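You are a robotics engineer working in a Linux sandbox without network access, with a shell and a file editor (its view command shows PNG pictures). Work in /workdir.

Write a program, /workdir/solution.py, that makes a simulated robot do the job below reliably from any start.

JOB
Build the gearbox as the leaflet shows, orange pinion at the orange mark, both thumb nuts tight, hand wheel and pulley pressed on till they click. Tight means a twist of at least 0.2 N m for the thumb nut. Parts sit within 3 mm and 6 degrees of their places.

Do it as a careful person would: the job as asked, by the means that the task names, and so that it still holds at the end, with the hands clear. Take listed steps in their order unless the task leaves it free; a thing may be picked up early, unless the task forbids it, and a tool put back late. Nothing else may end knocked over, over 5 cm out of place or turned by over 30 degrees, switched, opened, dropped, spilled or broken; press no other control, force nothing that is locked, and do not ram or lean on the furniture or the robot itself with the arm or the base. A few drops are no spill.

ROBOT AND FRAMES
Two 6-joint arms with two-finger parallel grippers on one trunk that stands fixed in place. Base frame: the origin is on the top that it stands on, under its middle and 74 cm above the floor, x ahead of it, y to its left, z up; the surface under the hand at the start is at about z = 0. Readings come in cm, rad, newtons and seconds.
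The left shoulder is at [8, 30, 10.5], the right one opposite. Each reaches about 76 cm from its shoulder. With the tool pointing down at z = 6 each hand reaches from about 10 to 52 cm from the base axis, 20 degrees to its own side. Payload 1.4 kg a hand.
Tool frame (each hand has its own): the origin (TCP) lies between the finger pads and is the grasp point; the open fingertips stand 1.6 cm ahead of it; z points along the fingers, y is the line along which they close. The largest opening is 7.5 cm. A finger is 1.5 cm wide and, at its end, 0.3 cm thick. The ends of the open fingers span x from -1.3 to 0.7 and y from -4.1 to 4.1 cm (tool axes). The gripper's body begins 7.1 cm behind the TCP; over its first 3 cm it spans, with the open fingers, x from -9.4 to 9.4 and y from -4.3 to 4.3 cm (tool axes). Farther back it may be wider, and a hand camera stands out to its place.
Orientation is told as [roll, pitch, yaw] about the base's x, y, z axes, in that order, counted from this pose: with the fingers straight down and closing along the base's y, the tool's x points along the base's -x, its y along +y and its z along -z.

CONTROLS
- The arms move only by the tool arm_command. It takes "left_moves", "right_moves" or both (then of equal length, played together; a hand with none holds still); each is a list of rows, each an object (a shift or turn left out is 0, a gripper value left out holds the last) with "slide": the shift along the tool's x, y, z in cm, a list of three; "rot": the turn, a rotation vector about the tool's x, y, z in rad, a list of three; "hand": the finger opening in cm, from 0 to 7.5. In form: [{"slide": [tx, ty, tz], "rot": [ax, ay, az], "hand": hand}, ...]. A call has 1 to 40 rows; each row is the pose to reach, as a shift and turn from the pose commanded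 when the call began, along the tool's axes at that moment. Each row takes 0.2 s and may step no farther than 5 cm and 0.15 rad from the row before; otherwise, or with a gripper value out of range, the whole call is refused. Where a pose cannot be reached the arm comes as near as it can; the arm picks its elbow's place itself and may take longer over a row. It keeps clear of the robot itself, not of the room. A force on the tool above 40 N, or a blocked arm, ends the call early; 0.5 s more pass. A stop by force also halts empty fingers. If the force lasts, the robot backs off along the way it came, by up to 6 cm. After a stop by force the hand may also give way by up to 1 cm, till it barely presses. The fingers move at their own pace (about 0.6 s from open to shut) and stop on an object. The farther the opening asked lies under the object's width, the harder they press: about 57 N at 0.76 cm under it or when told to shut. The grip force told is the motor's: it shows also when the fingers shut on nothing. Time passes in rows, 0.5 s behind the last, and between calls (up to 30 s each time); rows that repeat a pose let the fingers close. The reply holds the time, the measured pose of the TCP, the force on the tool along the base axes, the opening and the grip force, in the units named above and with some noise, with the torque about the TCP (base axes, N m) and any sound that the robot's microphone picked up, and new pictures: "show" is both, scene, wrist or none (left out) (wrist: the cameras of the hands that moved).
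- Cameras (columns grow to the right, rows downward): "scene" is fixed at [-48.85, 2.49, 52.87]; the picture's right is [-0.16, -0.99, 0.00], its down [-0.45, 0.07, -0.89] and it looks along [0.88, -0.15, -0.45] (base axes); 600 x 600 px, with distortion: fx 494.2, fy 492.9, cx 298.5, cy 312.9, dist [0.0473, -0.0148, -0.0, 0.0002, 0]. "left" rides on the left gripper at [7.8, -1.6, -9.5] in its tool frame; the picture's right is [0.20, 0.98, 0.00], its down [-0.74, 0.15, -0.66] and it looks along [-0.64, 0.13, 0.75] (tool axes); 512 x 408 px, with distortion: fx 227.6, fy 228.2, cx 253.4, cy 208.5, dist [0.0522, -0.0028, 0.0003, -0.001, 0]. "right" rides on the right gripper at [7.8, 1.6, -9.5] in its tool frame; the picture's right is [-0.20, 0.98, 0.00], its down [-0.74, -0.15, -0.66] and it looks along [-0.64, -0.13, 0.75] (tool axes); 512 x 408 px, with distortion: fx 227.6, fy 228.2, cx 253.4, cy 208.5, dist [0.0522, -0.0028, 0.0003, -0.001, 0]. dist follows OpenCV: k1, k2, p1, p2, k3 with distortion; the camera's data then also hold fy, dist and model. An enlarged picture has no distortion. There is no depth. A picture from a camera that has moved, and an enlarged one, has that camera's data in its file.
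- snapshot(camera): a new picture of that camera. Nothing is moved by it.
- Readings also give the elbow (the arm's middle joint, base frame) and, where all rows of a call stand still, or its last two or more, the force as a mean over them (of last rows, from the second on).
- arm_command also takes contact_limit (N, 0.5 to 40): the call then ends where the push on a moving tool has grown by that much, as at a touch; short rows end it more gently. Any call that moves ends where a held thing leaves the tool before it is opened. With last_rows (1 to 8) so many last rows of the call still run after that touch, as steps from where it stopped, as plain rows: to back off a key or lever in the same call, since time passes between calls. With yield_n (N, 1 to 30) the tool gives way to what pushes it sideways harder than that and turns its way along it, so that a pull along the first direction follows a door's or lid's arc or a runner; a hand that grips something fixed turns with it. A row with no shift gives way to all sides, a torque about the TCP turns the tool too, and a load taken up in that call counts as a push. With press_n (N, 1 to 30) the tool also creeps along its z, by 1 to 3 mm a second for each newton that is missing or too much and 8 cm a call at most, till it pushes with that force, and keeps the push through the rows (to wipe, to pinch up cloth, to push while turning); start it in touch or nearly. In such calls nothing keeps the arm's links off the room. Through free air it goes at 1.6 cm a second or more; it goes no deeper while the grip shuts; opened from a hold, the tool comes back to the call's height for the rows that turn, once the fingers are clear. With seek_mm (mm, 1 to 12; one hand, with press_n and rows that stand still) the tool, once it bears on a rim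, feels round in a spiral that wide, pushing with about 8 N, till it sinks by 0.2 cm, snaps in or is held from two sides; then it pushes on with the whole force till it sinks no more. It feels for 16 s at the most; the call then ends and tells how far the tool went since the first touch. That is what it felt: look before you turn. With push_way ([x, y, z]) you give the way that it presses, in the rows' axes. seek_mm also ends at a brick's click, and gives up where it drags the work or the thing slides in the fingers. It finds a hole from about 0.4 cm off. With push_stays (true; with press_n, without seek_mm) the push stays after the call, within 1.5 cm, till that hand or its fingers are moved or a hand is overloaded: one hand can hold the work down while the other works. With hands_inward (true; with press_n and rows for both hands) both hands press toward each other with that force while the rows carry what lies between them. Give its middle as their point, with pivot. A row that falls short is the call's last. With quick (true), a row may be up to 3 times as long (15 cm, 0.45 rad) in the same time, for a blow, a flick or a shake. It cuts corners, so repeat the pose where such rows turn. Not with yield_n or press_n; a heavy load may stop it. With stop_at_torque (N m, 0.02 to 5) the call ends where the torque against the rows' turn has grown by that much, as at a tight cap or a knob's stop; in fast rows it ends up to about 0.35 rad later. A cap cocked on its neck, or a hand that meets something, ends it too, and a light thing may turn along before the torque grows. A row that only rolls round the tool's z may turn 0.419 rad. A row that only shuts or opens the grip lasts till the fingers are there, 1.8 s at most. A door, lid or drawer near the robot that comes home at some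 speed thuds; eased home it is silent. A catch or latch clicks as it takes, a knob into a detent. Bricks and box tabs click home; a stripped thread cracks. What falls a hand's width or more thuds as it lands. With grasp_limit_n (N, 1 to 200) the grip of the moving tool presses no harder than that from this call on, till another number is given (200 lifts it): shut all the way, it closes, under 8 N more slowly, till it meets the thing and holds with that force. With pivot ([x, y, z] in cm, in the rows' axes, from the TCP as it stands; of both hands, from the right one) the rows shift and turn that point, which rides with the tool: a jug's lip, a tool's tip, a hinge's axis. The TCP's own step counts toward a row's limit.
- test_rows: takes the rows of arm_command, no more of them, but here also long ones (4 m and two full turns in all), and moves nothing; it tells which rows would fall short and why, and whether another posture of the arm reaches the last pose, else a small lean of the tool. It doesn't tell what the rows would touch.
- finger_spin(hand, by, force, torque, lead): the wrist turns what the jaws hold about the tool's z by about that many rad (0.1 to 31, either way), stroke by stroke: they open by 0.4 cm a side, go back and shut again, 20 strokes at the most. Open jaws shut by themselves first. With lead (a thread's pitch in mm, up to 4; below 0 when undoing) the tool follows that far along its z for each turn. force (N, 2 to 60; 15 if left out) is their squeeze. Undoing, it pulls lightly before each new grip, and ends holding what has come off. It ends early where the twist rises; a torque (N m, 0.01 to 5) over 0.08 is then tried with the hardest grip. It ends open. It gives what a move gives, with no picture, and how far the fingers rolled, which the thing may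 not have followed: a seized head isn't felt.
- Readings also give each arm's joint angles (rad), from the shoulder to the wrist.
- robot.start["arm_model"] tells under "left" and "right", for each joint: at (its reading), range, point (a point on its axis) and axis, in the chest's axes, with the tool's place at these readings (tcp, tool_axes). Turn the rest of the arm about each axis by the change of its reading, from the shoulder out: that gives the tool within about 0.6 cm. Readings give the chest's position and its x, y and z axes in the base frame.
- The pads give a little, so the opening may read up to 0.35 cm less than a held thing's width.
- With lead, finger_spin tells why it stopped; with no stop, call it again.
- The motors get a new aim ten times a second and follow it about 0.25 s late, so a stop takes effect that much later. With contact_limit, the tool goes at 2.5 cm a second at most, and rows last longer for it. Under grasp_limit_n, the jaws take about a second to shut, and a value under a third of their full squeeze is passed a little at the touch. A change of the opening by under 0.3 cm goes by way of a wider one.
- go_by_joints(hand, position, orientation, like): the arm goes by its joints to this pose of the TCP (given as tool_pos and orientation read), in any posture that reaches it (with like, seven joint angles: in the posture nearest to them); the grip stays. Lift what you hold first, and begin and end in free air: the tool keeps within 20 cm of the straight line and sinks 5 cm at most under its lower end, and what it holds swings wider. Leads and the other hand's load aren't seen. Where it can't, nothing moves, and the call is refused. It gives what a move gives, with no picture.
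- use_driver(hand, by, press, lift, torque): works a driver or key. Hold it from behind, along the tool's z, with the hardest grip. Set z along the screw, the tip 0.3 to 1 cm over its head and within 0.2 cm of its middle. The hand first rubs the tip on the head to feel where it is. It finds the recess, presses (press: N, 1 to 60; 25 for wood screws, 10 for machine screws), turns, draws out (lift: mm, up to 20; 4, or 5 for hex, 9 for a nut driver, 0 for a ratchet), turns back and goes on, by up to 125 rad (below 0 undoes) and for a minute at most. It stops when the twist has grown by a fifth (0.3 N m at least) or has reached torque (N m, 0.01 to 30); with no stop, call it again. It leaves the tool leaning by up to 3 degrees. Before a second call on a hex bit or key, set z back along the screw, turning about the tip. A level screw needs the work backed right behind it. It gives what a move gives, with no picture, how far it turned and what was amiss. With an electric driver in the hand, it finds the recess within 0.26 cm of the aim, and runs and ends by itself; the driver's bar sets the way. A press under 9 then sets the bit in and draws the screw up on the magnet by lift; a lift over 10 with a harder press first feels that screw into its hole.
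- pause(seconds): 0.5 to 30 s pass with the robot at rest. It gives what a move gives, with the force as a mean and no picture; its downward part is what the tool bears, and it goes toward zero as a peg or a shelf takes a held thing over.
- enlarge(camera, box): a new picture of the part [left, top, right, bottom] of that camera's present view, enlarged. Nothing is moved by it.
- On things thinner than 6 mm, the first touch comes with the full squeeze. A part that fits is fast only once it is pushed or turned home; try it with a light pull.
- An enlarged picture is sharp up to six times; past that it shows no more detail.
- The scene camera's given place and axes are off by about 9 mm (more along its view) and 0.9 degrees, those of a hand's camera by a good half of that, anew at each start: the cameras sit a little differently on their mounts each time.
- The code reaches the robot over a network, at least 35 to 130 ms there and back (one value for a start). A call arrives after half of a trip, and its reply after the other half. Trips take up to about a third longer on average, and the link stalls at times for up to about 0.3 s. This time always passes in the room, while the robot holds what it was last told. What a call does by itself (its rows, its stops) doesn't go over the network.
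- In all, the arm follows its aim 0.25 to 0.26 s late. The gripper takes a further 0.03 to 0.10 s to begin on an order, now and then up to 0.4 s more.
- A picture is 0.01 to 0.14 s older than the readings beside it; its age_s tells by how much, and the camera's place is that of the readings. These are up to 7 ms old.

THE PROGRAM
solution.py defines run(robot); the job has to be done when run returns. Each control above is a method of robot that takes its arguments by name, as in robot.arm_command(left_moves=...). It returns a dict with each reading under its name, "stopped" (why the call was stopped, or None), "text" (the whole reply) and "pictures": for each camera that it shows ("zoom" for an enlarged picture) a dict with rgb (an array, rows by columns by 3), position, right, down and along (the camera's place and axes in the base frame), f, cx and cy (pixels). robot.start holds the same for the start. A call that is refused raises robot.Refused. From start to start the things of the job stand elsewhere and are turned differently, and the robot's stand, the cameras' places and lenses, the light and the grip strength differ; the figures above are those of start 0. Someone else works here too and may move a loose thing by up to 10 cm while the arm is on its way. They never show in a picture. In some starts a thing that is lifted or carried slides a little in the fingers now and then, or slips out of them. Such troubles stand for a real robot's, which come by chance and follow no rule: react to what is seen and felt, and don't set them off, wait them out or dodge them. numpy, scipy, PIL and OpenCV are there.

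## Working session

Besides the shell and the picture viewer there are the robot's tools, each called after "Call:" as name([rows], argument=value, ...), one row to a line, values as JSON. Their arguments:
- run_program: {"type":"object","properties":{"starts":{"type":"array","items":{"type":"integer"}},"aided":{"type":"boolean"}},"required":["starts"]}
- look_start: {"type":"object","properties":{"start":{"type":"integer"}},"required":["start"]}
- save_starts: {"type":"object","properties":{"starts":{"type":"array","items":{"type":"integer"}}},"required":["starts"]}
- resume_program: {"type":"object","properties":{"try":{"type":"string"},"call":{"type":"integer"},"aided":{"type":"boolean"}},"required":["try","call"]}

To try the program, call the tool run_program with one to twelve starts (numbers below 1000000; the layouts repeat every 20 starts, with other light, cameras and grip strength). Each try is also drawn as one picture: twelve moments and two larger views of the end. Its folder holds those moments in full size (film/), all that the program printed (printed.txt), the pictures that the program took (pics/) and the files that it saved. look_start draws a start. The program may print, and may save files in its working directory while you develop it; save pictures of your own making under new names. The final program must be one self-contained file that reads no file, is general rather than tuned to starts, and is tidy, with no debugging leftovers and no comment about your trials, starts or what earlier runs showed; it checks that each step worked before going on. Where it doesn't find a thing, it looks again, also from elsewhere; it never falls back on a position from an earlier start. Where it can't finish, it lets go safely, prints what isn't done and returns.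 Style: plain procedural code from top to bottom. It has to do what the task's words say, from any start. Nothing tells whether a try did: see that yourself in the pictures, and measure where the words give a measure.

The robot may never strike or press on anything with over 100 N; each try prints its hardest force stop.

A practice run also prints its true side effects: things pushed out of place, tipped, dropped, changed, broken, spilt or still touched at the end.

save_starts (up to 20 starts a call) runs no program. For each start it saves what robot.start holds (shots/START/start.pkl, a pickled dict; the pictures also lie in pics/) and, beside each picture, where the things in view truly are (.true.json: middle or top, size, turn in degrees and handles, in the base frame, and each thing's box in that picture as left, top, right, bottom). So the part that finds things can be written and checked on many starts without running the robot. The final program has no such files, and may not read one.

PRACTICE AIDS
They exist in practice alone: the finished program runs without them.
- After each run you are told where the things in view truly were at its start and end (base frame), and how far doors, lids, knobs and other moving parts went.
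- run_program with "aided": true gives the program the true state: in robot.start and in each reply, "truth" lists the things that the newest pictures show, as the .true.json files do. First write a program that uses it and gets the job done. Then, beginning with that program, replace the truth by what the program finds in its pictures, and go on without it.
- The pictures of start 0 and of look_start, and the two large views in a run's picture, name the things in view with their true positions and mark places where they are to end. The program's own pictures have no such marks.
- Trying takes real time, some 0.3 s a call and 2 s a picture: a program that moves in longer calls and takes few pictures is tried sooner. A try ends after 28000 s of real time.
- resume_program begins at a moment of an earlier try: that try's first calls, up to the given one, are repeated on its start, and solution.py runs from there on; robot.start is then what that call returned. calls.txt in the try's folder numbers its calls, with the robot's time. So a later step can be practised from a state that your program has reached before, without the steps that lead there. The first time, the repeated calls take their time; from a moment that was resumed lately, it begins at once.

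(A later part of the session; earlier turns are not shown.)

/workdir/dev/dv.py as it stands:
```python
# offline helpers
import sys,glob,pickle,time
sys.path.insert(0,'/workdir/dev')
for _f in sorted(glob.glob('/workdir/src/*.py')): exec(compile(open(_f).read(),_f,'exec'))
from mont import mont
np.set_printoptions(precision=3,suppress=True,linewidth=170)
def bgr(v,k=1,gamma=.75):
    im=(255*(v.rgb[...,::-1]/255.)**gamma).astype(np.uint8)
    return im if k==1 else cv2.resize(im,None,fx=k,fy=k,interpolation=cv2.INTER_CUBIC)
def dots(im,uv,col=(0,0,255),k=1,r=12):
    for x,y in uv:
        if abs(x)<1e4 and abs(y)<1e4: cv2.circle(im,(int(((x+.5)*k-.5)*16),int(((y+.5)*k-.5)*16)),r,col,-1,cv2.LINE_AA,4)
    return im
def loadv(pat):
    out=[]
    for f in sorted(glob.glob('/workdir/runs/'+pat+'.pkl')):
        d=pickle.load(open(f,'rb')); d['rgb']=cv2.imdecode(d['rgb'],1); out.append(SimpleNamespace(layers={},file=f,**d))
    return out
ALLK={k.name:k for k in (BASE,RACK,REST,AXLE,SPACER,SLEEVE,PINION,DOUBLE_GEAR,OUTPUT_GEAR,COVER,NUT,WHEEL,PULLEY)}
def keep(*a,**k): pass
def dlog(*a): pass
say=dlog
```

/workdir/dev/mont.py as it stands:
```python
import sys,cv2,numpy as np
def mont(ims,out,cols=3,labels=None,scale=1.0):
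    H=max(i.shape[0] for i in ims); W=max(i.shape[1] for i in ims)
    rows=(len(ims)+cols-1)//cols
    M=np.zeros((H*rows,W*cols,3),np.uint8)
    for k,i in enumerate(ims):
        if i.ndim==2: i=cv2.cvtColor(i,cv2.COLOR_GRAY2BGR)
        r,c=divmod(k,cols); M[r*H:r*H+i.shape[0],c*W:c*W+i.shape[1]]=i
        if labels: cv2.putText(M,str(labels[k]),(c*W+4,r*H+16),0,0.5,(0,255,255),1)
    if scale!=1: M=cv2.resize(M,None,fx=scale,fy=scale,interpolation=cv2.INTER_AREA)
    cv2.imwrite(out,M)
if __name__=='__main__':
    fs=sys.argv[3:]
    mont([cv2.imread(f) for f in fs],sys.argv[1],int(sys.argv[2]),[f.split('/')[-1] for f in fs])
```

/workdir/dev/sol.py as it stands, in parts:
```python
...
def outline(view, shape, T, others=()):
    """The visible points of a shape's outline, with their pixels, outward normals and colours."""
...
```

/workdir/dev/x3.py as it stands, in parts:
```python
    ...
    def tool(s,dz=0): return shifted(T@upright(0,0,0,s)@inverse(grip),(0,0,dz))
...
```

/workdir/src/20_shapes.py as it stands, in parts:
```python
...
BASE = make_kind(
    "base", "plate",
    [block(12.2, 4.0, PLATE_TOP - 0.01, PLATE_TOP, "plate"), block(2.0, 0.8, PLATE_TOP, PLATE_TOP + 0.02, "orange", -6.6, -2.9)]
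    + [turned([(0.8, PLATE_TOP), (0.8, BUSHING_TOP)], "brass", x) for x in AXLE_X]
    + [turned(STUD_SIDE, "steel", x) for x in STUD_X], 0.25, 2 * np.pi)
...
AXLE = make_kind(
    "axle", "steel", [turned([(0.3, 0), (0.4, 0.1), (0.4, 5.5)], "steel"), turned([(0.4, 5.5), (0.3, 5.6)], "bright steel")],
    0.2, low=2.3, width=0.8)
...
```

```bash
cd /workdir; cut -c1-190 runs/019_start60/dlog.txt | sed -n '24,400p' | grep -v "stand \|rack found\|shut:" | head -220
```

```text
[60 95s] == axle 1 cpu 17
[60 95s] pick axle right cost 0.8 lean 0 [23.68  6.75  0.4 ]
[67 121s]   at grip, off mm [0.73 0.09 0.5 ] F [0.6, 0.2, 2.0]
[71 129s]   held axle found 0.52/52 wide 0.46 moved mm [-0.55 -0.13  0.18] tilt [1.51 1.71] wide [-0.75 -0.18  0.47] [1.47 2.  ]
[71 129s]   base found 0.84/394 moved mm [-0.75  0.8   0.92] turned 0.04
[74 132s]   held axle found 0.67/58 wide 0.65 moved mm [ 1.28 -0.09 -0.41] tilt [-0.21  0.63] wide [ 2.1  -0.17 -2.01] [0.4  0.52]
[74 132s]   base found 0.80/283 moved mm [ 0.24 -0.5  -0.34] turned 0.03
[74 132s]   hover miss mm [-1.13  0.6   2.61] tilt [-0.14  0.8 ]
[75 134s]   hover miss mm [ 1.36 -0.69  5.41] tilt [-0.15 -0.08]
[76 136s]   hover miss mm [-0.69  0.27  4.97] tilt [0.08 0.07]
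[78 140s]   entered mm [ 0.68 -0.3  -9.17] F [0.3, -1.3, 2.7]
[79 142s]   home mm [ 0.84  0.09 -1.65] F [1.7, 1.2, 5.8]
[82 145s]   base found 0.76/263 moved mm [-1.08 -0.47 -0.17] turned -0.20
[82 145s]   seated axle 1 found 0.84/91 off mm [ 0.03  0.08 -1.87]
[82 145s] == axle 2 cpu 22
[82 145s] pick axle right cost 0.9 lean 6 [15.4  13.82  0.71]
[83 151s] ! axle 2: there is no clear way
[85 155s] pick axle right cost 0.9 lean 0 [20.96  9.25  0.68]
[92 170s]   at grip, off mm [-0.43  0.6  -0.57] F [0.0, -1.9, 2.9]
[96 178s]   held axle found 0.54/50 wide 0.56 moved mm [-0.03  0.03  0.01] tilt [0.43 1.81] wide [-0.5  -0.06  1.15] [-0.38  2.3 ]
[96 178s]   base found 0.90/328 moved mm [1.19 1.18 0.2 ] turned 0.12
[99 182s]   held axle found 0.59/59 wide 0.60 moved mm [ 0.3  -0.14 -0.14] tilt [-0.43  0.89] wide [ 0.12 -0.17  0.24] [-0.65  0.93]
[99 182s]   base found 0.82/235 moved mm [-0.13 -0.62 -0.17] turned 0.06
[99 182s]   hover miss mm [ 0.32 -0.46  4.57] tilt [-0.46  1.07]
[100 184s]   entered mm [ 0.73  0.21 -7.95] F [0.2, 0.2, 2.8]
[101 186s]   home mm [ 0.71  0.1  -1.12] F [1.1, 0.1, 5.2]
[104 189s]   base found 0.81/167 moved mm [-0.92 -0.34 -0.24] turned -0.14
[104 189s]   seated axle 2 found 0.82/91 off mm [-0.05 -0.03 -1.88]
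[104 189s] == axle 3 cpu 33
[104 189s] pick axle right cost 0.8 lean 6 [15.4  13.85  0.81]
[105 194s] ! axle 3: there is no clear way
[107 197s] pick axle right cost 0.9 lean 0 [18.18 11.57  0.78]
[115 216s]   at grip, off mm [ 0.62  0.36 -0.7 ] F [4.9, 9.1, 1.5]
[119 223s]   held axle found 0.52/46 wide 0.60 moved mm [0.63 0.45 0.46] tilt [0.26 0.37] wide [6.54 6.38 5.25] [-0.23 -1.61]
[119 223s]   base found 0.90/268 moved mm [0.74 1.58 0.32] turned -0.01
[122 227s]   held axle found 0.64/56 wide 0.62 moved mm [ 0.4  -0.29 -0.25] tilt [-0.35  1.44] wide [ 0.32 -0.31 -0.04] [-0.49  1.61]
[122 227s]   base found 0.79/188 moved mm [ 0.12 -1.13  0.05] turned 0.10
[122 227s]   hover miss mm [1.25 0.5  5.23] tilt [-0.48  1.61]
[123 229s]   hover miss mm [ 0.76 -0.6   3.98] tilt [-0.12  0.05]
[124 231s]   hover miss mm [-1.69  0.56  4.08] tilt [0.41 0.01]
[126 235s]   entered mm [ 0.58 -0.11 -8.14] F [0.8, -0.8, 2.2]
[127 237s]   home mm [ 0.75  0.15 -1.41] F [0.8, -0.6, 5.0]
[130 240s]   base found 0.75/155 moved mm [-0.99  0.57 -0.32] turned 0.09
[130 240s]   seated axle 3 found 0.85/91 off mm [-0.17 -0.14 -1.84]
[130 240s] == axle 4 cpu 40
[130 240s] pick axle right cost 0.8 lean 6 [15.34 13.86  0.83]
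[139 262s]   at grip, off mm [-0.1  -1.1  -1.92] F [0.9, -0.6, 1.6]
[143 269s]   held axle found 0.71/41 wide 0.70 moved mm [0.48 0.19 0.48] tilt [-0.35  0.99] wide [-1.24 -0.2   3.21] [-2.16  0.34]
[143 269s]   base found 0.92/177 moved mm [1.39 0.06 0.34] turned -0.14
[146 273s]   held axle found 0.89/44 wide 0.83 moved mm [-0.01 -0.05 -0.57] tilt [0.95 0.09] wide [ 1.2   0.32 -2.57] [2.33 0.23]
[146 273s]   base found 0.81/134 moved mm [-0.4  -0.61 -0.25] turned 0.01
[146 273s]   hover miss mm [0.59 0.35 4.65] tilt [0.89 0.24]
[147 275s]   hover miss mm [1.21 0.27 5.03] tilt [ 0.04 -0.09]
[148 277s]   hover miss mm [-0.54 -0.1   4.7 ] tilt [0.11 0.04]
[149 279s]   entered mm [ 0.86  0.02 -8.56] F [0.8, -1.4, 3.3]
[150 281s]   home mm [ 1.04  0.16 -1.56] F [1.5, -0.7, 5.1]
[153 284s]   base found 0.84/132 moved mm [-0.    0.55 -0.55] turned 0.18
[153 284s]   seated axle 4 found 0.90/90 off mm [ 0.   -0.07 -0.47]
[153 284s] == spacer on axle 3 cpu 42
[153 284s] pick spacer right cost 1.3 lean 0 [18.89 -3.9   0.  ]
[160 298s]   at grip, off mm [ 0.23 -0.22 -0.02] F [1.0, -0.3, 2.9]
[164 304s]   held spacer found 0.58/38 wide 0.54 moved mm [-0.19  0.    0.24] tilt [-0.24  0.12] wide [-0.5  -0.17  0.78] [-0.46 -0.21]
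[164 304s]   base found 0.93/178 moved mm [0.87 0.04 0.07] turned -0.13
[164 304s]   axle found 0.76/92 tip off mm [-0.7  -0.39 -0.1 ]
[167 308s]   held spacer found 0.70/37 wide 0.71 moved mm [-0.03 -0.06  0.13] tilt [-0.31 -0.93] wide [-0.28 -0.18  1.2 ] [-3.72 -3.96]
[167 308s]   base found 0.90/128 moved mm [-0.29 -0.31 -0.25] turned 0.11
[167 308s]   axle found 0.86/37 tip off mm [ 0.18  0.07 -0.  ]
[167 308s]   hover miss mm [-0.65  0.02  5.72] tilt [-0.36 -0.93]
[168 310s]   hover miss mm [ 0.16 -0.04  5.37] tilt [-0.13 -0.24]
[169 312s]   entered mm [-0.99 -0.24 -8.86] F [0.5, -0.8, 2.3]
[170 316s]   home mm [-1.14 -0.39  0.63] F [2.3, -0.8, 7.5]
[173 319s]   base found 0.77/107 moved mm [-1.53  0.4   0.17] turned 0.04
[173 319s]   seated spacer on axle 3 found 0.91/74 off mm [-0.28 -0.05  0.03]
[173 319s] == lower spacer on axle 4 cpu 46
[173 319s] pick spacer right cost 1.3 lean 0 [27.36  2.99  0.  ]
[180 333s]   at grip, off mm [-0.01 -0.71  2.39] F [-1.2, 0.5, 1.0]
[184 339s]   held spacer found 0.75/40 wide 0.72 moved mm [-0.27 -0.1  -0.  ] tilt [-0.38 -1.03] wide [-0.58 -0.25  1.37] [-4.3  -5.18]
[184 339s]   base found 0.93/157 moved mm [ 1.53 -0.34  0.28] turned -0.19
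[184 339s]   axle found 0.74/92 tip off mm [-0.62 -0.42 -0.11]
[187 343s]   held spacer found 0.63/41 wide 0.68 moved mm [ 0.02  0.09 -0.02] tilt [-0.05 -0.38] wide [-0.    0.09  0.33] [-1.73 -1.89]
[187 343s]   base found 0.85/142 moved mm [ 0.13 -0.24 -0.01] turned 0.11
[187 343s]   axle found 0.82/34 tip off mm [-0.07 -0.09  0.  ]
[187 343s]   hover miss mm [-0.72  0.11  4.24] tilt [-0.17 -0.3 ]
[188 345s]   hover miss mm [-0.01  0.89  5.1 ] tilt [ 0.08 -0.25]
[189 347s]   hover miss mm [-1.16 -1.23  4.16] tilt [0.15 0.47]
[191 351s]   entered mm [-0.26  0.29 -8.98] F [1.4, -0.9, 2.8]
[192 355s]   home mm [-0.66  0.25  0.68] F [2.3, 0.8, 7.5]
[195 358s]   base found 0.74/111 moved mm [-1.78 -0.23  0.17] turned 0.12
[195 358s]   seated lower spacer on axle 4 found 0.93/74 off mm [-0.09  0.07  0.67]
[195 358s] == upper spacer on axle 4 cpu 50
[195 358s] pick spacer right cost 1.5 lean 6 [10.06 -4.83 -0.  ]
[202 371s]   at grip, off mm [-0.33  1.32  1.43] F [0.5, -0.4, 3.1]
[206 378s]   held spacer found 0.66/41 wide 0.55 moved mm [0.04 0.01 0.11] tilt [ 0.06 -0.36] wide [ 4.25  2.6  -1.29] [7.51 6.74]
[206 378s]   base found 0.88/131 moved mm [-0.41 -0.06  0.61] turned -0.12
[206 378s]   axle found 0.62/65 tip off mm [0.81 0.65 0.05]
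[209 382s]   held spacer found 0.77/39 wide 0.74 moved mm [-0.06  0.03  0.13] tilt [ 0.34 -0.35] wide [-0.21 -0.07  0.6 ] [ 0.01 -0.69]
[209 382s]   base found 0.85/125 moved mm [ 1.06 -0.25 -0.09] turned -0.08
[209 382s]   axle found 0.87/23 tip off mm [-0.04 -0.18 -0.  ]
[209 382s]   hover miss mm [0.18 1.39 4.47] tilt [ 0.31 -0.18]
[210 384s]   hover miss mm [-1.19  0.02  3.04] tilt [0.52 0.02]
[211 385s]   hover miss mm [ 0.04 -0.6   5.55] tilt [-0.2   0.08]
[212 388s]   entered mm [ 0.15  1.36 -8.32] F [0.9, 0.3, 2.4]
[213 390s]   home mm [ 0.02  1.3  -1.06] F [0.1, 1.2, 3.9]
[216 394s]   base found 0.72/124 moved mm [-0.88 -0.46  0.3 ] turned -0.15
[216 394s]   seated upper spacer on axle 4 found 0.84/43 off mm [0.07 0.76 0.04]
[216 394s] == pinion cpu 54
[216 394s] pick pinion right cost 0.2 lean 0 [ 41.11 -30.23   0.  ]
[223 405s]   at grip, off mm [-0.94  0.26 -1.  ] F [1.5, -0.7, 2.4]
[227 411s]   held pinion found 0.92/110 wide 0.92 moved mm [-0.04 -0.15 -0.54] tilt [0.24 0.28] wide [ 0.19 -0.01 -1.11] [0.59 0.52]
[227 411s]   base found 0.99/202 moved mm [ 1.37  0.51 -1.34] turned 0.29
[227 411s]   axle found 0.82/65 tip off mm [0.42 0.65 0.07]
[230 414s]   held pinion found 0.87/109 wide 0.83 moved mm [ 0.15  0.15 -0.32] tilt [ 0.07 -0.23] wide [ 0.26  0.22 -0.57] [ 0.21 -0.14]
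[230 414s]   base found 0.99/161 moved mm [0.26 0.14 0.21] turned -0.07
[230 414s]   axle found 0.97/31 tip off mm [-0.27  0.32 -0.  ]
[230 414s]   hover miss mm [1.31 0.31 4.36] tilt [ 0.04 -0.01]
[231 416s]   hover miss mm [-0.45 -0.2   4.92] tilt [0.16 0.03]
[232 419s]   entered mm [ 0.53 -0.29 -7.83] F [0.2, -0.6, 2.5]
[233 422s]   home mm [ 0.08  0.3  -2.13] F [1.8, -0.6, 5.9]
[236 426s]   base found 0.87/182 moved mm [-1.25  0.63 -0.24] turned 0.11
[236 426s]   seated pinion found 0.66/168 off mm [ 0.38  0.09 -1.83]
[236 426s] == double gear on axle 2 cpu 55
[236 426s] pick double gear right cost 0.0 lean 0 [ 47.46 -23.57   0.  ]
[243 436s]   at grip, off mm [ 1.19 -0.07 -0.42] F [3.0, 0.1, 3.8]
[247 441s]   held double gear found 0.76/225 wide 0.78 moved mm [-0.4  -0.19 -0.09] tilt [-0.28 -0.41] wide [-0.4  -0.2  -0.05] [-0.45 -0.37]
[247 441s]   base found 0.96/212 moved mm [ 1.25 -0.58  0.57] turned -0.16
[247 441s]   axle found 0.00/0 tip off mm [0. 0. 0.]
[250 445s]   held double gear found 0.68/225 wide 0.70 moved mm [-0.11 -0.05  0.25] tilt [0.11 0.05] wide [-0.15 -0.07  0.32] [0.12 0.13]
[250 445s]   base found 0.94/161 moved mm [-0.16 -0.08  0.13] turned -0.03
[250 445s]   axle found 0.00/0 tip off mm [0. 0. 0.]
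[250 445s]   hover miss mm [ 0.33 -0.5   5.19] tilt [0.11 0.16]
[251 447s]   hover miss mm [-0.97 -0.44  4.81] tilt [-0.04 -0.24]
[252 449s]   hover miss mm [0.37 0.08 4.44] tilt [0.46 0.23]
[253 452s]   entered mm [-0.35  1.29 -8.72] F [1.6, -1.2, 2.6]
[254 455s]   home mm [-0.23 -0.12 -0.05] F [-0.8, 0.9, 6.0]
[257 458s]   base found 0.90/144 moved mm [-1.03 -0.86 -0.11] turned -0.07
[257 458s]   seated double gear on axle 2 found 0.59/261 off mm [ 0.21 -0.03 -0.17]
[257 458s] == double gear on axle 3 cpu 57
[257 458s] pick double gear right cost 1.4 lean 18 [ 58.1  -23.55  -0.  ]
[259 463s] ! double gear on axle 3: the double gear is not where it was
[264 472s]    double gear 0.74 [array([ 58.1 , -23.33])] 2
[264 472s] pick double gear right cost 1.2 lean 12 [ 58.1  -23.33   0.  ]
[271 484s]   at grip, off mm [ 0.3   0.57 -0.23] F [7.7, 2.1, 1.4]
[275 491s]   held double gear found 0.77/248 wide 0.76 moved mm [-0.03  0.12 -0.45] tilt [-5.63 -2.23] wide [ 0.    0.16 -0.57] [-5.51 -2.29]
[275 491s]   base found 0.82/168 moved mm [1.21 0.3  0.22] turned 0.15
[275 491s]   axle found 0.00/0 tip off mm [ 0.  0. -0.]
[278 495s]   held double gear found 0.54/241 wide 0.54 moved mm [-0.04 -0.04 -0.06] tilt [ 0.06 -0.24] wide [-0.06 -0.04 -0.01] [ 0.08 -0.19]
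[278 495s]   base found 0.97/128 moved mm [-1.11  0.04  0.28] turned -0.04
[278 495s]   axle found 0.00/0 tip off mm [0. 0. 0.]
[278 495s]   hover miss mm [ 0.84 -0.74  4.47] tilt [-0.19 -0.22]
[279 497s]   hover miss mm [0.64 0.99 5.79] tilt [-0.43  0.06]
[280 499s]   hover miss mm [0.6  0.2  4.79] tilt [0.23 0.16]
[282 503s]   entered mm [-0.39  0.21 -8.15] F [-0.9, -0.5, 1.8]
[283 506s]   home mm [-0.34  0.25 -0.42] F [1.3, 1.4, 5.2]
[286 509s]   base found 0.92/73 moved mm [ 0.64  0.31 -0.49] turned -0.09
[286 509s]   seated double gear on axle 3 found 0.62/213 off mm [-0.97  0.04 -0.27]
[286 509s] == spacer on axle 2 cpu 59
[286 509s] pick spacer right cost 1.9 lean 6 [29.76  8.7   0.  ]
[291 519s] ! spacer on axle 2: the spacer is not where it was
[298 535s]    spacer 0.51 [array([16.07, -3.65])] 1
[330 576s]    spacer 0.63 [array([29.82,  9.29])] 7
[330 576s] pick spacer right cost 1.7 lean 0 [29.82  9.29  0.  ]
[339 598s]   at grip, off mm [ 0.25 -0.31  2.92] F [0.2, -2.7, 1.8]
[344 608s]   held spacer found 0.54/41 wide 0.54 moved mm [-0.49  0.04  0.14] tilt [-0.32 -0.56] wide [-0.76  0.02  0.65] [-0.85 -0.74]
[344 608s]   base found 0.92/207 moved mm [0.74 0.67 0.66] turned 0.04
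[344 608s]   axle found 0.93/57 tip off mm [-0.27 -1.01 -0.04]
[347 611s]   held spacer found 0.54/41 wide 0.54 moved mm [-0.1   0.01  0.24] tilt [0.05 0.13] wide [-0.35  0.    0.75] [-0.68 -0.11]
[347 611s]   base found 0.95/116 moved mm [-0.54 -0.19  0.25] turned 0.06
[347 611s]   axle found 0.69/13 tip off mm [ 0.01 -0.92 -0.01]
[347 611s]   hover miss mm [-0.23  0.53  4.77] tilt [-0.04  0.34]
[348 614s]   entered mm [ 0.54  0.56 -8.24] F [0.2, 1.6, 3.2]
[349 616s]   home mm [-0.41 -0.17 -1.34] F [2.4, -2.3, 6.3]
[352 619s]   base found 0.94/72 moved mm [-0.71  0.8  -0.26] turned 0.09
[352 619s]   seated spacer on axle 2 found 0.86/76 off mm [-0.82 -0.44 -1.5 ]
[352 619s] == output gear cpu 65
[352 619s] pick output gear right cost 1.0 lean 0 [ 52.76 -32.45   0.  ]
[359 631s]   at grip, off mm [-1.86  0.16 -1.08] F [-4.5, -1.3, 1.7]
[363 639s]   held output gear found 0.78/214 wide 0.73 moved mm [-0.04  0.09  0.03] tilt [-0.2  -0.38] wide [0.05 0.12 0.05] [-1.08 -0.75]
[363 639s]   base found 0.95/94 moved mm [ 1.44 -0.79 -0.87] turned -0.19
[363 639s]   axle found 0.00/0 tip off mm [-0.  0.  0.]
[366 643s]   held output gear found 0.71/214 wide 0.65 moved mm [ 0.07  0.04 -0.22] tilt [-0.21 -0.6 ] wide [ 0.23  0.08 -0.24] [-2.02 -1.05]
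[366 643s]   base found 0.94/99 moved mm [-0.66 -0.19  0.19] turned 0.04
[366 643s]   axle found 0.00/0 tip off mm [0. 0. 0.]
[366 643s]   hover miss mm [ 1.26 -0.7   4.35] tilt [-0.1  -0.27]
[367 646s]   hover miss mm [0.23 0.59 5.03] tilt [-0.03  0.16]
[368 647s]   hover miss mm [0.8  0.13 3.36] tilt [-0.17  0.  ]
[370 652s]   entered mm [ 0.06  0.1  -7.15] F [-0.4, -0.4, 2.6]
[371 654s]   home mm [1.46 1.58 7.14] F [6.0, 2.4, 12.3]
[373 661s]   wiggled mm [ 1.16 -0.66  7.54] F [2.9, 0.6, 7.8]
[375 667s]   wiggled mm [ 1.49  0.68 -0.59] F [4.4, -0.2, 6.0]
[378 670s]   base found 1.00/102 moved mm [-0.89  0.21  0.09] turned 0.22
[378 670s]   seated output gear found 0.67/238 off mm [ 0.14 -0.51  0.01]
[378 670s] == sleeve 1 cpu 67
[378 670s] pick sleeve right cost 0.1 lean 0 [ 29.51 -11.13   0.  ]
[385 680s]   at grip, off mm [-1.3  -0.24  0.21] F [0.9, 0.2, 1.4]
[389 686s]   held sleeve found 0.94/35 wide 1.00 moved mm [-0.14 -0.14 -0.18] tilt [-0.01  0.84] wide [ 0.33  0.14 -1.33] [0.85 1.47]
[389 686s]   base found 0.90/257 moved mm [ 0.57 -0.58 -0.42] turned -0.15
[392 689s]   held sleeve found 0.97/35 wide 0.97 moved mm [ 0.17  0.11 -0.28] tilt [ 0.42 -0.16] wide [ 0.47  0.31 -1.02] [1.04 0.19]
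[392 689s]   base found 0.89/187 moved mm [ 0.2  -0.03  0.31] turned 0.01
[392 689s]   hover miss mm [-0.4  -0.29  4.33] tilt [0.46 0.04]
[393 692s]   entered mm [ 1.05  0.   -5.76] F [4.1, -1.5, 2.0]
[394 697s]   home mm [ 0.74  0.56 -0.53] F [0.5, -0.3, 5.9]
[397 701s]   base found 0.92/165 moved mm [-1.13  0.41 -0.83] turned 0.20
[397 701s]   seated sleeve 1 found 0.38/79 off mm [ 0.29 -0.17  0.15]
[397 701s] == sleeve 2 cpu 68
[397 701s] pick sleeve right cost 0.1 lean 0 [17.22  4.07 -0.  ]
[404 713s]   at grip, off mm [-0.46 -0.46 -0.25] F [1.4, 0.1, 1.6]
[408 720s]   held sleeve found 0.97/33 wide 0.97 moved mm [-0.01 -0.1  -0.03] tilt [-4.89 -1.74] wide [ 0.54  0.1  -1.1 ] [-3.81 -1.2 ]
[408 720s]   base found 0.78/152 moved mm [1.76 0.88 1.25] turned -0.22
[411 723s]   held sleeve found 0.88/33 wide 0.88 moved mm [-0.2  -0.1  -0.02] tilt [ 0.24 -0.22] wide [ 0.15  0.03 -0.9 ] [1.14 0.19]
[411 723s]   base found 0.76/123 moved mm [-0.34 -0.33  0.2 ] turned -0.02
[411 723s]   hover miss mm [2.24 1.13 4.81] tilt [ 0.27 -0.08]
[412 725s]   hover miss mm [-0.44 -0.88  2.02] tilt [0.61 0.12]
[413 727s]   hover miss mm [ 0.27 -0.07  4.74] tilt [-0.02 -0.04]
[414 730s]   entered mm [ 0.06  0.3  -6.77] F [1.4, -0.7, 2.2]
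[415 734s]   home mm [ 0.6  -0.09 10.28] F [2.3, -1.1, 7.9]
[417 741s]   wiggled mm [0.26 0.33 1.97] F [1.0, -0.6, 3.3]
[420 745s]   base found 0.93/95 moved mm [-0.99  0.38 -0.11] turned 0.23
[420 745s]   seated sleeve 2 found 0.41/79 off mm [-0.08  0.23 -0.71]
[420 745s] == cover cpu 69
[420 745s] pick cover right cost 0.2 lean 0 [40.84 -6.05  1.6 ]
```

```bash
cd /workdir; cut -c1-190 runs/019_start60/dlog.txt | tail -22; cat > dev/t1.py <<'E'
from dv import *
vs=loadv('019_start61/v/*seat_axle_3')[:8]+loadv('019_start61/v/*blocked')[:1]
ims=[]
for v in vs:
    im=bgr(v)
    if hasattr(v,'grip'):
        l=outline(v,AXLE.shape,v.tool@v.grip); dots(im,l.pixels)
    ims.append(im)
mont(ims,'/tmp/a.png',3,[v.file[-24:] for v in vs],1.0)
E
cd dev; python3 t1.py
```

```text
[412 725s]   hover miss mm [-0.44 -0.88  2.02] tilt [0.61 0.12]
[413 727s]   hover miss mm [ 0.27 -0.07  4.74] tilt [-0.02 -0.04]
[414 730s]   entered mm [ 0.06  0.3  -6.77] F [1.4, -0.7, 2.2]
[415 734s]   home mm [ 0.6  -0.09 10.28] F [2.3, -1.1, 7.9]
[417 741s]   wiggled mm [0.26 0.33 1.97] F [1.0, -0.6, 3.3]
[420 745s]   base found 0.93/95 moved mm [-0.99  0.38 -0.11] turned 0.23
[420 745s]   seated sleeve 2 found 0.41/79 off mm [-0.08  0.23 -0.71]
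[420 745s] == cover cpu 69
[420 745s] pick cover right cost 0.2 lean 0 [40.84 -6.05  1.6 ]
[422 750s]   stand cover found 0.96/142 match 1.00 moved mm [0.68 0.45 1.69] z 1.77
[425 753s]   stand cover found 0.97/116 match 1.00 moved mm [-0.07 -0.06  0.44] z 1.81
[427 756s]   at grip, off mm [-0.63 -0.23 -0.29] F [0.9, -1.4, 1.4]
[428 758s]   shut: gap 4.95 grip N 57.1
[431 764s]   held cover found 0.98/87 wide 0.98 moved mm [-0.04  0.05 -0.  ] tilt [-0.55 -0.58] wide [-0.04  0.05 -0.02] [-0.54 -0.57]
[431 764s]   base found 0.00/43 moved mm [-4.77  5.11 -0.61] turned 0.85
[431 764s] ! cover: the base is not where it was
[435 770s] base anew [(0.74, array([49.93,  9.47]), 46), (1.0, array([49.93,  9.48]), -134)]
[435 770s] put down cover [40.84 -6.05  1.6 ] cost 0.4
[437 775s]   held cover found 1.00/85 wide 1.00 moved mm [0.04 0.04 0.14] tilt [-1.07  0.02] wide [0.04 0.04 0.21] [-1.09  0.03]
[440 781s]   down mm [1.   0.39 2.26] F [3.5, 1.2, 6.5]
[442 784s] ! cover: the seat is out of reach with this grip
[444 791s] cpu 72
```

View /tmp/a.png

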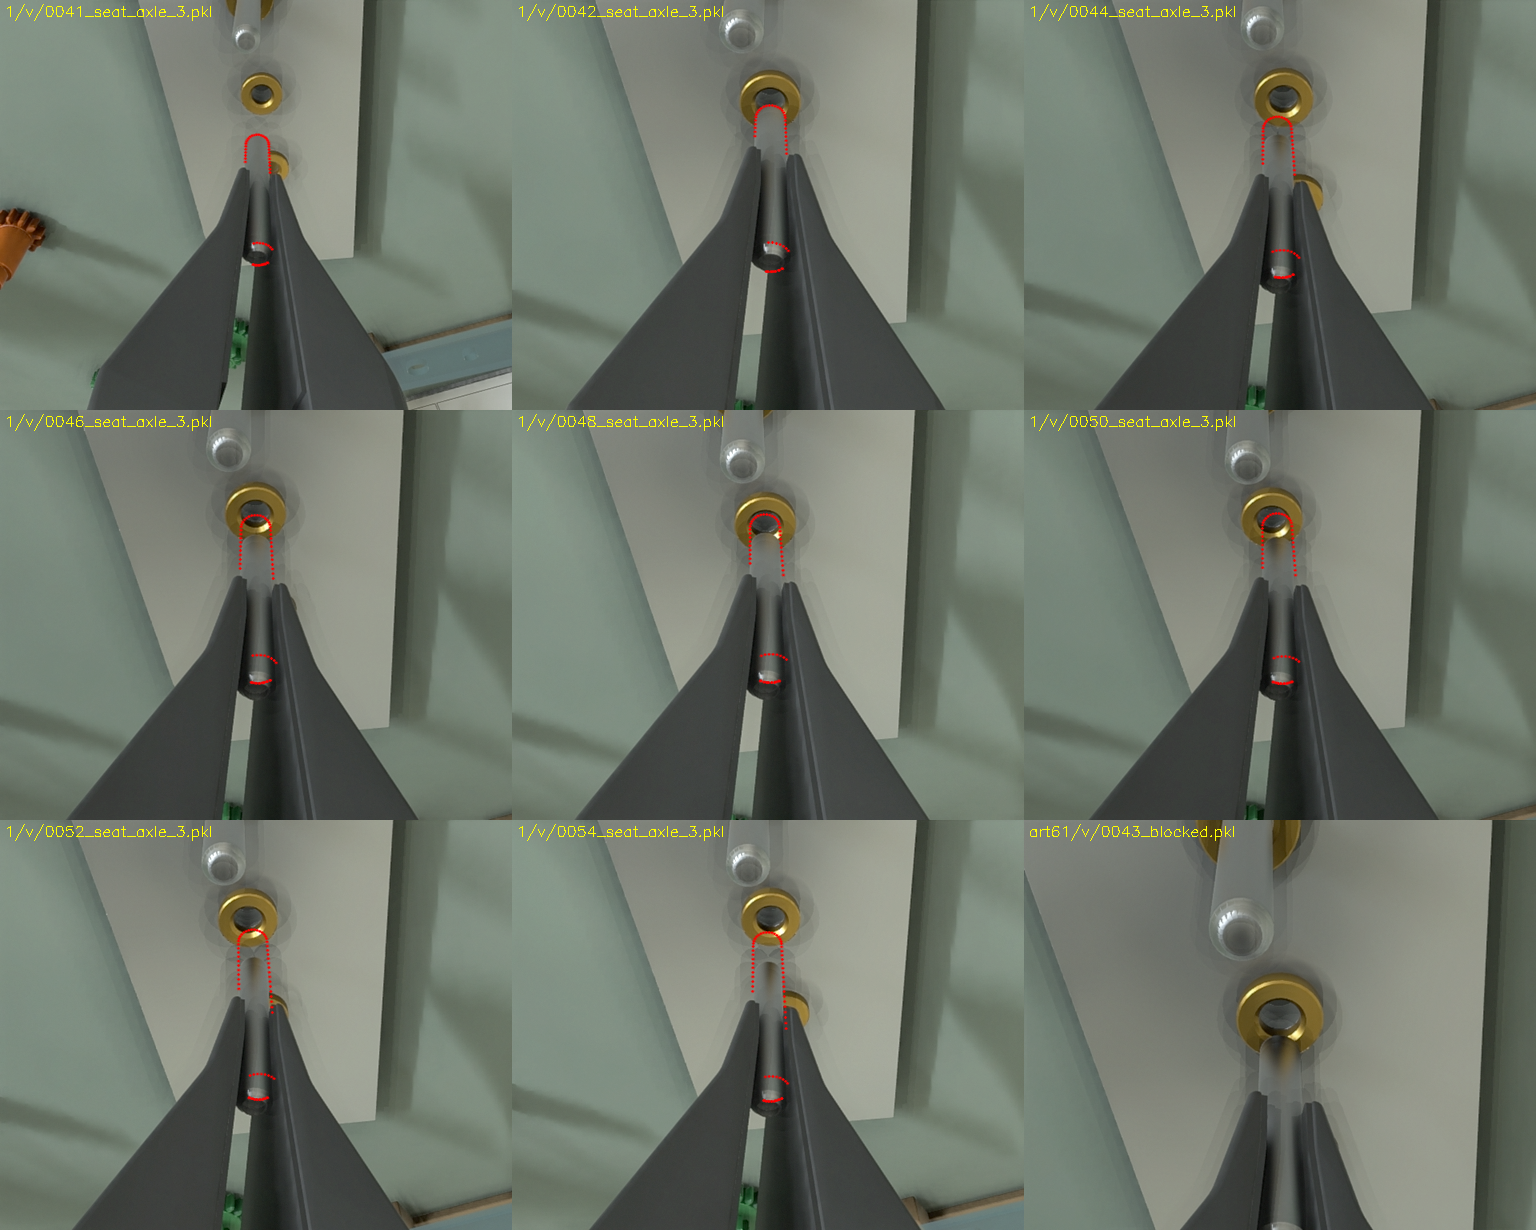

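```bash
cd /workdir; cut -c1-190 runs/019_start62/dlog.txt | grep -n "held\|!\|pick\|entered\|home\|off " | grep -v "tip off\|at grip\|seated" | cut -c1-150 | awk 'NR>0' | tail -75; grep -h "stand " runs/019_start6[02]/dlog.txt | grep -v axle | cut -c1-120 | awk '{ if ($6+0<0.45 || $7+0<0.45 ) print }' | head -5; grep -h -B1 "not where" runs/019_start6[02]/dlog.txt | cut -c1-150
```

```text
56:[102 189s]   entered mm [ 0.11 -0.11 -8.2 ] F [-0.9, -0.3, 1.3]
57:[103 191s]   home mm [-0.26  0.09 -0.24] F [0.7, 1.1, 6.5]
61:[106 194s] pick axle right cost 0.6 lean 0 [17.72 10.35  0.59]
68:[117 216s]   held axle found 0.44/52 wide 0.55 moved mm [-1.33  0.21  0.43] tilt [1.34 1.21] wide [-3.71 -0.61 -2.59] [2.37 1.27]
70:[120 220s]   held axle found 0.63/63 wide 0.72 moved mm [ 2.03  0.3  -0.22] tilt [-1.98  0.19] wide [-2.06 -0.52 -5.91] [ 3.74 -0.26]
75:[123 226s]   entered mm [ 0.08  0.16 -9.27] F [0.6, 0.4, 2.4]
76:[124 228s]   home mm [ 0.25  0.59 -0.6 ] F [0.6, 1.2, 5.3]
80:[127 231s] pick axle right cost 0.9 lean 0 [20.61  8.16  0.48]
87:[138 252s]   held axle found 0.47/51 wide 0.42 moved mm [0.92 0.22 0.7 ] tilt [0.78 0.14] wide [-0.38  0.57  3.05] [-0.24 -0.13]
89:[141 255s]   held axle found 0.74/50 wide 0.73 moved mm [ 0.19 -0.27 -0.27] tilt [0.56 0.35] wide [ 0.7  -0.38 -1.21] [0.96 0.38]
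94:[145 264s]   entered mm [ 0.97 -0.16 -9.05] F [0.3, -1.6, 1.9]
95:[146 265s]   home mm [ 1.18  0.19 -2.09] F [2.2, -1.4, 5.1]
99:[149 268s] pick spacer right cost 1.3 lean 0 [20.73 -6.23 -0.  ]
104:[160 289s]   held spacer found 0.58/38 wide 0.55 moved mm [-0.07  0.39  0.13] tilt [-0.27 -0.17] wide [-0.21  0.25  0.39] [-0.17  0.05]
107:[163 293s]   held spacer found 0.68/38 wide 0.68 moved mm [ 0.04 -0.02  0.04] tilt [ 0.46 -0.68] wide [ 0.02 -0.02  0.28] [-0.3  -2.11]
112:[165 297s]   entered mm [ 0.7   0.4  -8.57] F [-0.1, -0.3, 1.9]
113:[166 301s]   home mm [-0.1   0.05  0.51] F [1.5, -0.7, 6.6]
117:[169 304s] pick spacer right cost 1.2 lean 6 [29.52  8.95  0.  ]
122:[180 324s]   held spacer found 0.36/39 wide 0.20 moved mm [0.79 0.79 0.26] tilt [-0.68 -0.33] wide [-7.41 -6.37 -1.53] [0.07 0.98]
125:[183 328s]   held spacer found 0.26/34 wide 0.36 moved mm [3.13 1.79 0.46] tilt [0.82 0.3 ] wide [2.18 0.73 2.21] [0.75 0.08]
131:[186 334s]   entered mm [ 1.6   0.49 -0.57] F [4.1, 0.5, 10.1]
132:[190 337s]   held spacer found 0.35/34 wide 0.28 moved mm [0.3  0.16 0.02] tilt [0.31 0.16] wide [-0.33 -0.4   1.05] [-0.08 -0.65]
137:[192 342s]   entered mm [ 0.9   0.38 -0.83] F [0.2, -1.1, 9.3]
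138:[196 345s]   held spacer found 0.31/35 wide 0.26 moved mm [-0.37  0.28 -0.18] tilt [ 0.51 -0.2 ] wide [-0.21  0.25  0.55] [-4.88 -4.34]
143:[198 350s]   entered mm [ 3.74  1.79 -1.41] F [3.6, -0.7, 11.0]
144:[202 353s]   held spacer found 0.29/34 wide 0.54 moved mm [ 0.39 -0.95 -0.31] tilt [0.06 0.08] wide [ 1.33 -0.01 -8.04] [4.45 3.88]
150:[205 359s]   entered mm [ 1.79 -0.07 -7.95] F [0.4, -0.6, 3.8]
151:[206 363s]   home mm [ 7.41  3.42 28.46] F [-3.1, -3.1, 25.1]
157:[213 380s] pick spacer right cost 1.6 lean 0 [29.6  13.33  0.  ]
160:[220 398s] ! upper spacer on axle 4: the spacer is not where it was
161:[222 403s] pick spacer left cost 4.0 lean 30 [ 3.12 15.93  0.  ]
166:[238 446s]   held spacer found 0.83/36 wide 0.89 moved mm [-0.05  0.32  0.42] tilt [ 1.92 -2.68] wide [-0.81  1.31  1.04] [ 2.63 -3.29]
169:[241 450s]   held spacer found 0.89/36 wide 0.89 moved mm [-0.27  0.4   0.26] tilt [0.7  0.01] wide [-0.72  1.01  0.58] [ 0.97 -0.22]
175:[245 458s]   entered mm [-0.12  0.29 -9.38] F [5.5, -10.2, 1.7]
176:[246 461s]   home mm [-0.31 -0.25  0.04] F [2.1, -4.4, 3.7]
180:[249 464s] pick pinion right cost 0.2 lean 0 [ 42.42 -29.23   0.  ]
185:[261 486s]   held pinion found 0.88/114 wide 0.88 moved mm [ 0.03  0.06 -0.84] tilt [0.03 0.11] wide [ 0.42  0.42 -1.88] [0.51 0.55]
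188:[264 489s]   held pinion found 0.91/112 wide 0.89 moved mm [ 0.17  0.23 -0.67] tilt [0.65 0.18] wide [ 0.42  0.49 -1.39] [0.99 0.5 ]
193:[266 494s]   entered mm [-0.02  0.14 -9.11] F [1.0, -1.6, 2.6]
194:[267 497s]   home mm [ 0.41  0.57 -2.15] F [0.5, -1.5, 5.2]
198:[270 501s] pick double gear right cost 0.1 lean 6 [ 49.22 -26.19  -0.  ]
203:[281 517s]   held double gear found 0.76/206 wide 0.75 moved mm [-0.17 -0.04 -1.14] tilt [-0.09  0.35] wide [-0.05  0.06 -1.41] [-0.07  0.39]
206:[284 521s]   held double gear found 0.68/201 wide 0.69 moved mm [-0.01  0.04 -0.06] tilt [ 0.19 -0.18] wide [-0.    0.04 -0.06] [ 0.17 -0.16]
212:[287 528s]   entered mm [-0.99  0.51 -8.17] F [0.2, -0.5, 2.5]
213:[288 531s]   home mm [-0.05 -0.01 -0.59] F [0.7, 2.7, 7.1]
217:[291 535s] pick double gear right cost 0.2 lean 6 [ 54.66 -29.82   0.  ]
222:[302 551s]   held double gear found 0.72/204 wide 0.73 moved mm [0.05 0.19 0.19] tilt [ 0.65 -0.17] wide [0.04 0.19 0.22] [ 0.6  -0.21]
225:[305 555s]   held double gear found 0.64/200 wide 0.65 moved mm [-0.06  0.02  0.04] tilt [0.08 0.15] wide [-0.06  0.02  0.04] [0.07 0.17]
230:[307 560s]   entered mm [-0.33 -0.18 -8.96] F [1.4, -0.8, 2.8]
231:[308 562s]   home mm [-0.29  0.97 -1.21] F [1.0, 1.6, 7.0]
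237:[347 613s] pick spacer right cost 1.7 lean 0 [29.62 13.36 -0.  ]
240:[354 630s] ! spacer on axle 2: the spacer is not where it was
246:[402 712s] pick spacer right cost 1.8 lean 12 [29.45 13.54  0.  ]
251:[414 740s]   held spacer found 0.71/48 wide 0.71 moved mm [-0.54  0.05 -0.19] tilt [-0.32  0.16] wide [-0.26  0.17 -0.47] [-0.56 -0.09]
254:[417 744s]   held spacer found 0.67/48 wide 0.67 moved mm [ 0.11  0.06 -0.11] tilt [-0.06 -0.5 ] wide [ 0.33  0.15 -0.34] [-0.17 -0.64]
258:[418 747s]   entered mm [-0.34  0.11 -8.5 ] F [0.4, -1.5, 3.1]
259:[419 748s]   home mm [-0.63 -0.17 -0.35] F [0.8, -1.6, 6.6]
263:[422 751s] pick output gear right cost 0.6 lean 0 [ 47.72 -39.18   0.  ]
268:[433 769s]   held output gear found 0.78/218 wide 0.80 moved mm [0.36 0.24 0.13] tilt [-1.23 -0.43] wide [0.37 0.24 0.32] [-1.91 -0.67]
271:[436 773s]   held output gear found 0.72/219 wide 0.74 moved mm [-0.07  0.01  0.08] tilt [-0.39 -0.34] wide [-0.07  0.01  0.15] [-0.53 -0.39]
277:[440 782s]   entered mm [ 0.16 -0.04 -8.41] F [-0.3, 0.8, 2.2]
278:[441 783s]   home mm [ 0.84 -0.14 -1.17] F [-0.8, 1.1, 3.7]
282:[444 786s] pick sleeve right cost 0.1 lean 0 [12.15  7.16  0.  ]
287:[456 809s]   held sleeve found 1.00/39 wide 1.00 moved mm [ 0.31 -0.21  0.03] tilt [-0.33 -0.77] wide [ 0.41 -0.52 -0.67] [-0.16 -1.37]
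289:[459 812s]   held sleeve found 0.97/39 wide 0.97 moved mm [ 0.03  0.02 -0.09] tilt [ 0.11 -0.45] wide [ 0.09 -0.19 -0.5 ] [ 0.21 -0.7 ]
292:[460 815s]   entered mm [-0.38  0.24 -8.54] F [-0.4, -1.5, 2.1]
293:[461 820s]   home mm [ 0.15  0.02 -0.47] F [1.5, 0.1, 6.9]
297:[464 824s] pick sleeve left cost 3.0 lean 0 [-1.27 14.72  0.  ]
298:[464 824s] ! sleeve 2: there is no clear way
299:[464 824s] pick sleeve left cost 3.1 lean 0 [-1.27 14.72  0.  ]
300:[464 824s] ! sleeve 2: there is no clear way
301:[464 824s] pick sleeve left cost 3.2 lean 0 [-1.27 14.72  0.  ]
302:[465 834s] ! sleeve 2: row 13 steps farther than a row can; nothing moved
303:[465 834s] pick sleeve left cost 3.3 lean 0 [-1.27 14.72  0.  ]
309:[474 852s] ! sleeve 2: there is no clear way
[155 292s]   stand spacer found 1.00/86 match 0.86 moved mm [-1.07 -0.97  1.11] z 0.11
[158 294s]   stand spacer found 0.98/86 match 0.86 moved mm [-0.07 -0.32  0.57] z 0.17
[175 327s]   stand spacer found 0.86/86 match 0.91 moved mm [-1.67 -4.04  1.63] z 0.16
[178 330s]   stand spacer found 0.76/86 match 0.93 moved mm [-1.41  0.66  1.57] z 0.32
[197 365s]   stand spacer found 0.78/86 match 0.90 moved mm [-0.22 -3.17  1.4 ] z 0.14
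[259 463s]   stand double gear found 0.03/224 match 0.10 moved mm [-2.41 -3.95 -0.41] z -0.04
[259 463s] ! double gear on axle 3: the double gear is not where it was
--
[291 519s]   stand spacer found 0.00/86 match 0.95 moved mm [ 0.2   0.09 -0.06] z 0.06
[291 519s] ! spacer on axle 2: the spacer is not where it was
--
[431 764s]   base found 0.00/43 moved mm [-4.77  5.11 -0.61] turned 0.85
[431 764s] ! cover: the base is not where it was
--
[220 398s]   stand spacer found 0.08/86 match 0.85 moved mm [0.32 0.79 0.15] z 0.07
[220 398s] ! upper spacer on axle 4: the spacer is not where it was
--
[354 630s]   stand spacer found 0.19/86 match 0.90 moved mm [0.34 0.54 1.06] z 0.16
[354 630s] ! spacer on axle 2: the spacer is not where it was
```

```bash
cd /workdir; ls runs/019_start60/v | sed -n '66,120p' | tr '\n' ' '; echo; ls runs/019_start62/v | sed -n '55,140p' | tr '\n' ' '; ls runs/019_start62/*.pkl | tr '\n' ' '
```

```text
0066_seat_pinion.pkl 0067_seated_pinion.pkl 0068_stand_double_gear.pkl 0069_stand_double_gear.pkl 0070_seat_double_gear_on_axle_2.pkl 0071_seat_double_gear_on_axle_2.pkl 0072_seated_double_gear_on_axle_2.pkl 0073_stand_double_gear.pkl 0074_wide.pkl 0075_wide.pkl 0076_stand_double_gear.pkl 0077_stand_double_gear.pkl 0078_seat_double_gear_on_axle_3.pkl 0079_seat_double_gear_on_axle_3.pkl 0080_seated_double_gear_on_axle_3.pkl 0081_stand_spacer.pkl 0082_stand_spacer.pkl 0083_wide.pkl 0084_wide.pkl 0085_wide.pkl 0086_wide.pkl 0087_wide.pkl 0088_wide.pkl 0089_wide.pkl 0090_wide.pkl 0091_wide.pkl 0092_wide.pkl 0093_wide.pkl 0094_wide.pkl 0095_wide.pkl 0096_wide.pkl 0097_wide.pkl 0098_wide.pkl 0099_wide.pkl 0100_wide.pkl 0101_stand_spacer.pkl 0102_stand_spacer.pkl 0103_seat_spacer_on_axle_2.pkl 0104_seat_spacer_on_axle_2.pkl 0105_seated_spacer_on_axle_2.pkl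 0106_stand_output_gear.pkl 0107_stand_output_gear.pkl 0108_seat_output_gear.pkl 0109_seat_output_gear.pkl 0110_seated_output_gear.pkl 0111_stand_sleeve.pkl 0112_stand_sleeve.pkl 0113_seat_sleeve_1.pkl 0114_seat_sleeve_1.pkl 0115_seated_sleeve_1.pkl 0116_stand_sleeve.pkl 0117_stand_sleeve.pkl 0118_seat_sleeve_2.pkl 0119_seat_sleeve_2.pkl 0120_seated_sleeve_2.pkl 
0055_stand_spacer.pkl 0056_seat_lower_spacer_on_axle_4.pkl 0057_seat_lower_spacer_on_axle_4.pkl 0058_blocked.pkl 0059_seat_lower_spacer_on_axle_4.pkl 0060_blocked.pkl 0061_seat_lower_spacer_on_axle_4.pkl 0062_blocked.pkl 0063_seat_lower_spacer_on_axle_4.pkl 0064_seated_lower_spacer_on_axle_4.pkl 0065_stand_spacer.pkl 0066_stand_spacer.pkl 0067_stand_spacer.pkl 0068_stand_spacer.pkl 0069_seat_upper_spacer_on_axle_4.pkl 0070_seat_upper_spacer_on_axle_4.pkl 0071_seated_upper_spacer_on_axle_4.pkl 0072_stand_pinion.pkl 0073_stand_pinion.pkl 0074_seat_pinion.pkl 0075_seat_pinion.pkl 0076_seated_pinion.pkl 0077_stand_double_gear.pkl 0078_stand_double_gear.pkl 0079_seat_double_gear_on_axle_2.pkl 0080_seat_double_gear_on_axle_2.pkl 0081_seated_double_gear_on_axle_2.pkl 0082_stand_double_gear.pkl 0083_stand_double_gear.pkl 0084_seat_double_gear_on_axle_3.pkl 0085_seat_double_gear_on_axle_3.pkl 0086_seated_double_gear_on_axle_3.pkl 0087_wide.pkl 0088_wide.pkl 0089_wide.pkl 0090_wide.pkl 0091_wide.pkl 0092_wide.pkl 0093_wide.pkl 0094_wide.pkl 0095_wide.pkl 0096_wide.pkl 0097_wide.pkl 0098_wide.pkl 0099_wide.pkl 0100_wide.pkl 0101_wide.pkl 0102_wide.pkl 0103_wide.pkl 0104_wide.pkl 0105_stand_spacer.pkl 0106_stand_spacer.pkl 0107_wide.pkl 0108_wide.pkl 0109_wide.pkl 0110_wide.pkl 0111_wide.pkl 0112_wide.pkl 0113_wide.pkl 0114_wide.pkl 0115_wide.pkl 0116_wide.pkl 0117_wide.pkl 0118_wide.pkl 0119_wide.pkl 0120_wide.pkl 0121_wide.pkl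 0122_wide.pkl 0123_wide.pkl 0124_wide.pkl 0125_wide.pkl 0126_wide.pkl 0127_wide.pkl 0128_stand_spacer.pkl 0129_stand_spacer.pkl 0130_seat_spacer_on_axle_2.pkl 0131_seat_spacer_on_axle_2.pkl 0132_seated_spacer_on_axle_2.pkl 0133_stand_output_gear.pkl 0134_stand_output_gear.pkl 0135_seat_output_gear.pkl 0136_seat_output_gear.pkl 0137_seated_output_gear.pkl 0138_stand_sleeve.pkl 0139_stand_sleeve.pkl 0140_seat_sleeve_1.pkl runs/019_start62/maps.pkl runs/019_start62/state106.pkl runs/019_start62/state127.pkl runs/019_start62/state149.pkl runs/019_start62/state169.pkl runs/019_start62/state213.pkl runs/019_start62/state249.pkl runs/019_start62/state270.pkl runs/019_start62/state291.pkl runs/019_start62/state311.pkl runs/019_start62/state422.pkl runs/019_start62/state444.pkl runs/019_start62/state464.pkl runs/019_start62/state62.pkl runs/019_start62/state82.pkl 
```

```bash
cd /workdir; cat > dev/t1.py <<'E'
from dv import *
vs=sum([loadv(p) for p in ['019_start60/v/0073*','019_start60/v/0082*','019_start62/v/0066*','019_start62/v/0106*','019_start62/v/0055*','019_start62/v/0056*','019_start62/v/0057*','019_start62/v/0058*','019_start62/v/0063*','019_start62/v/0064*','019_start60/v/*seat_cover','019_start60/v/0081*']],[])
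ims=[]
for v in vs:
    im=bgr(v)
    if hasattr(v,'grip'):
        l=outline(v,ALLK[v.kind].shape,v.tool@v.grip); dots(im,l.pixels)
        l=outline(v,BASE.shape,v.base); dots(im,l.pixels,(255,0,0))
    elif hasattr(v,'guess'):
        l=outline(v,ALLK[v.kind].shape,v.guess); dots(im,l.pixels)
    ims.append(im)
mont(ims,'/tmp/a.png',4,[v.file[-34:] for v in vs],.85)
E
cd dev; python3 t1.py
```

```text
(no output)
```

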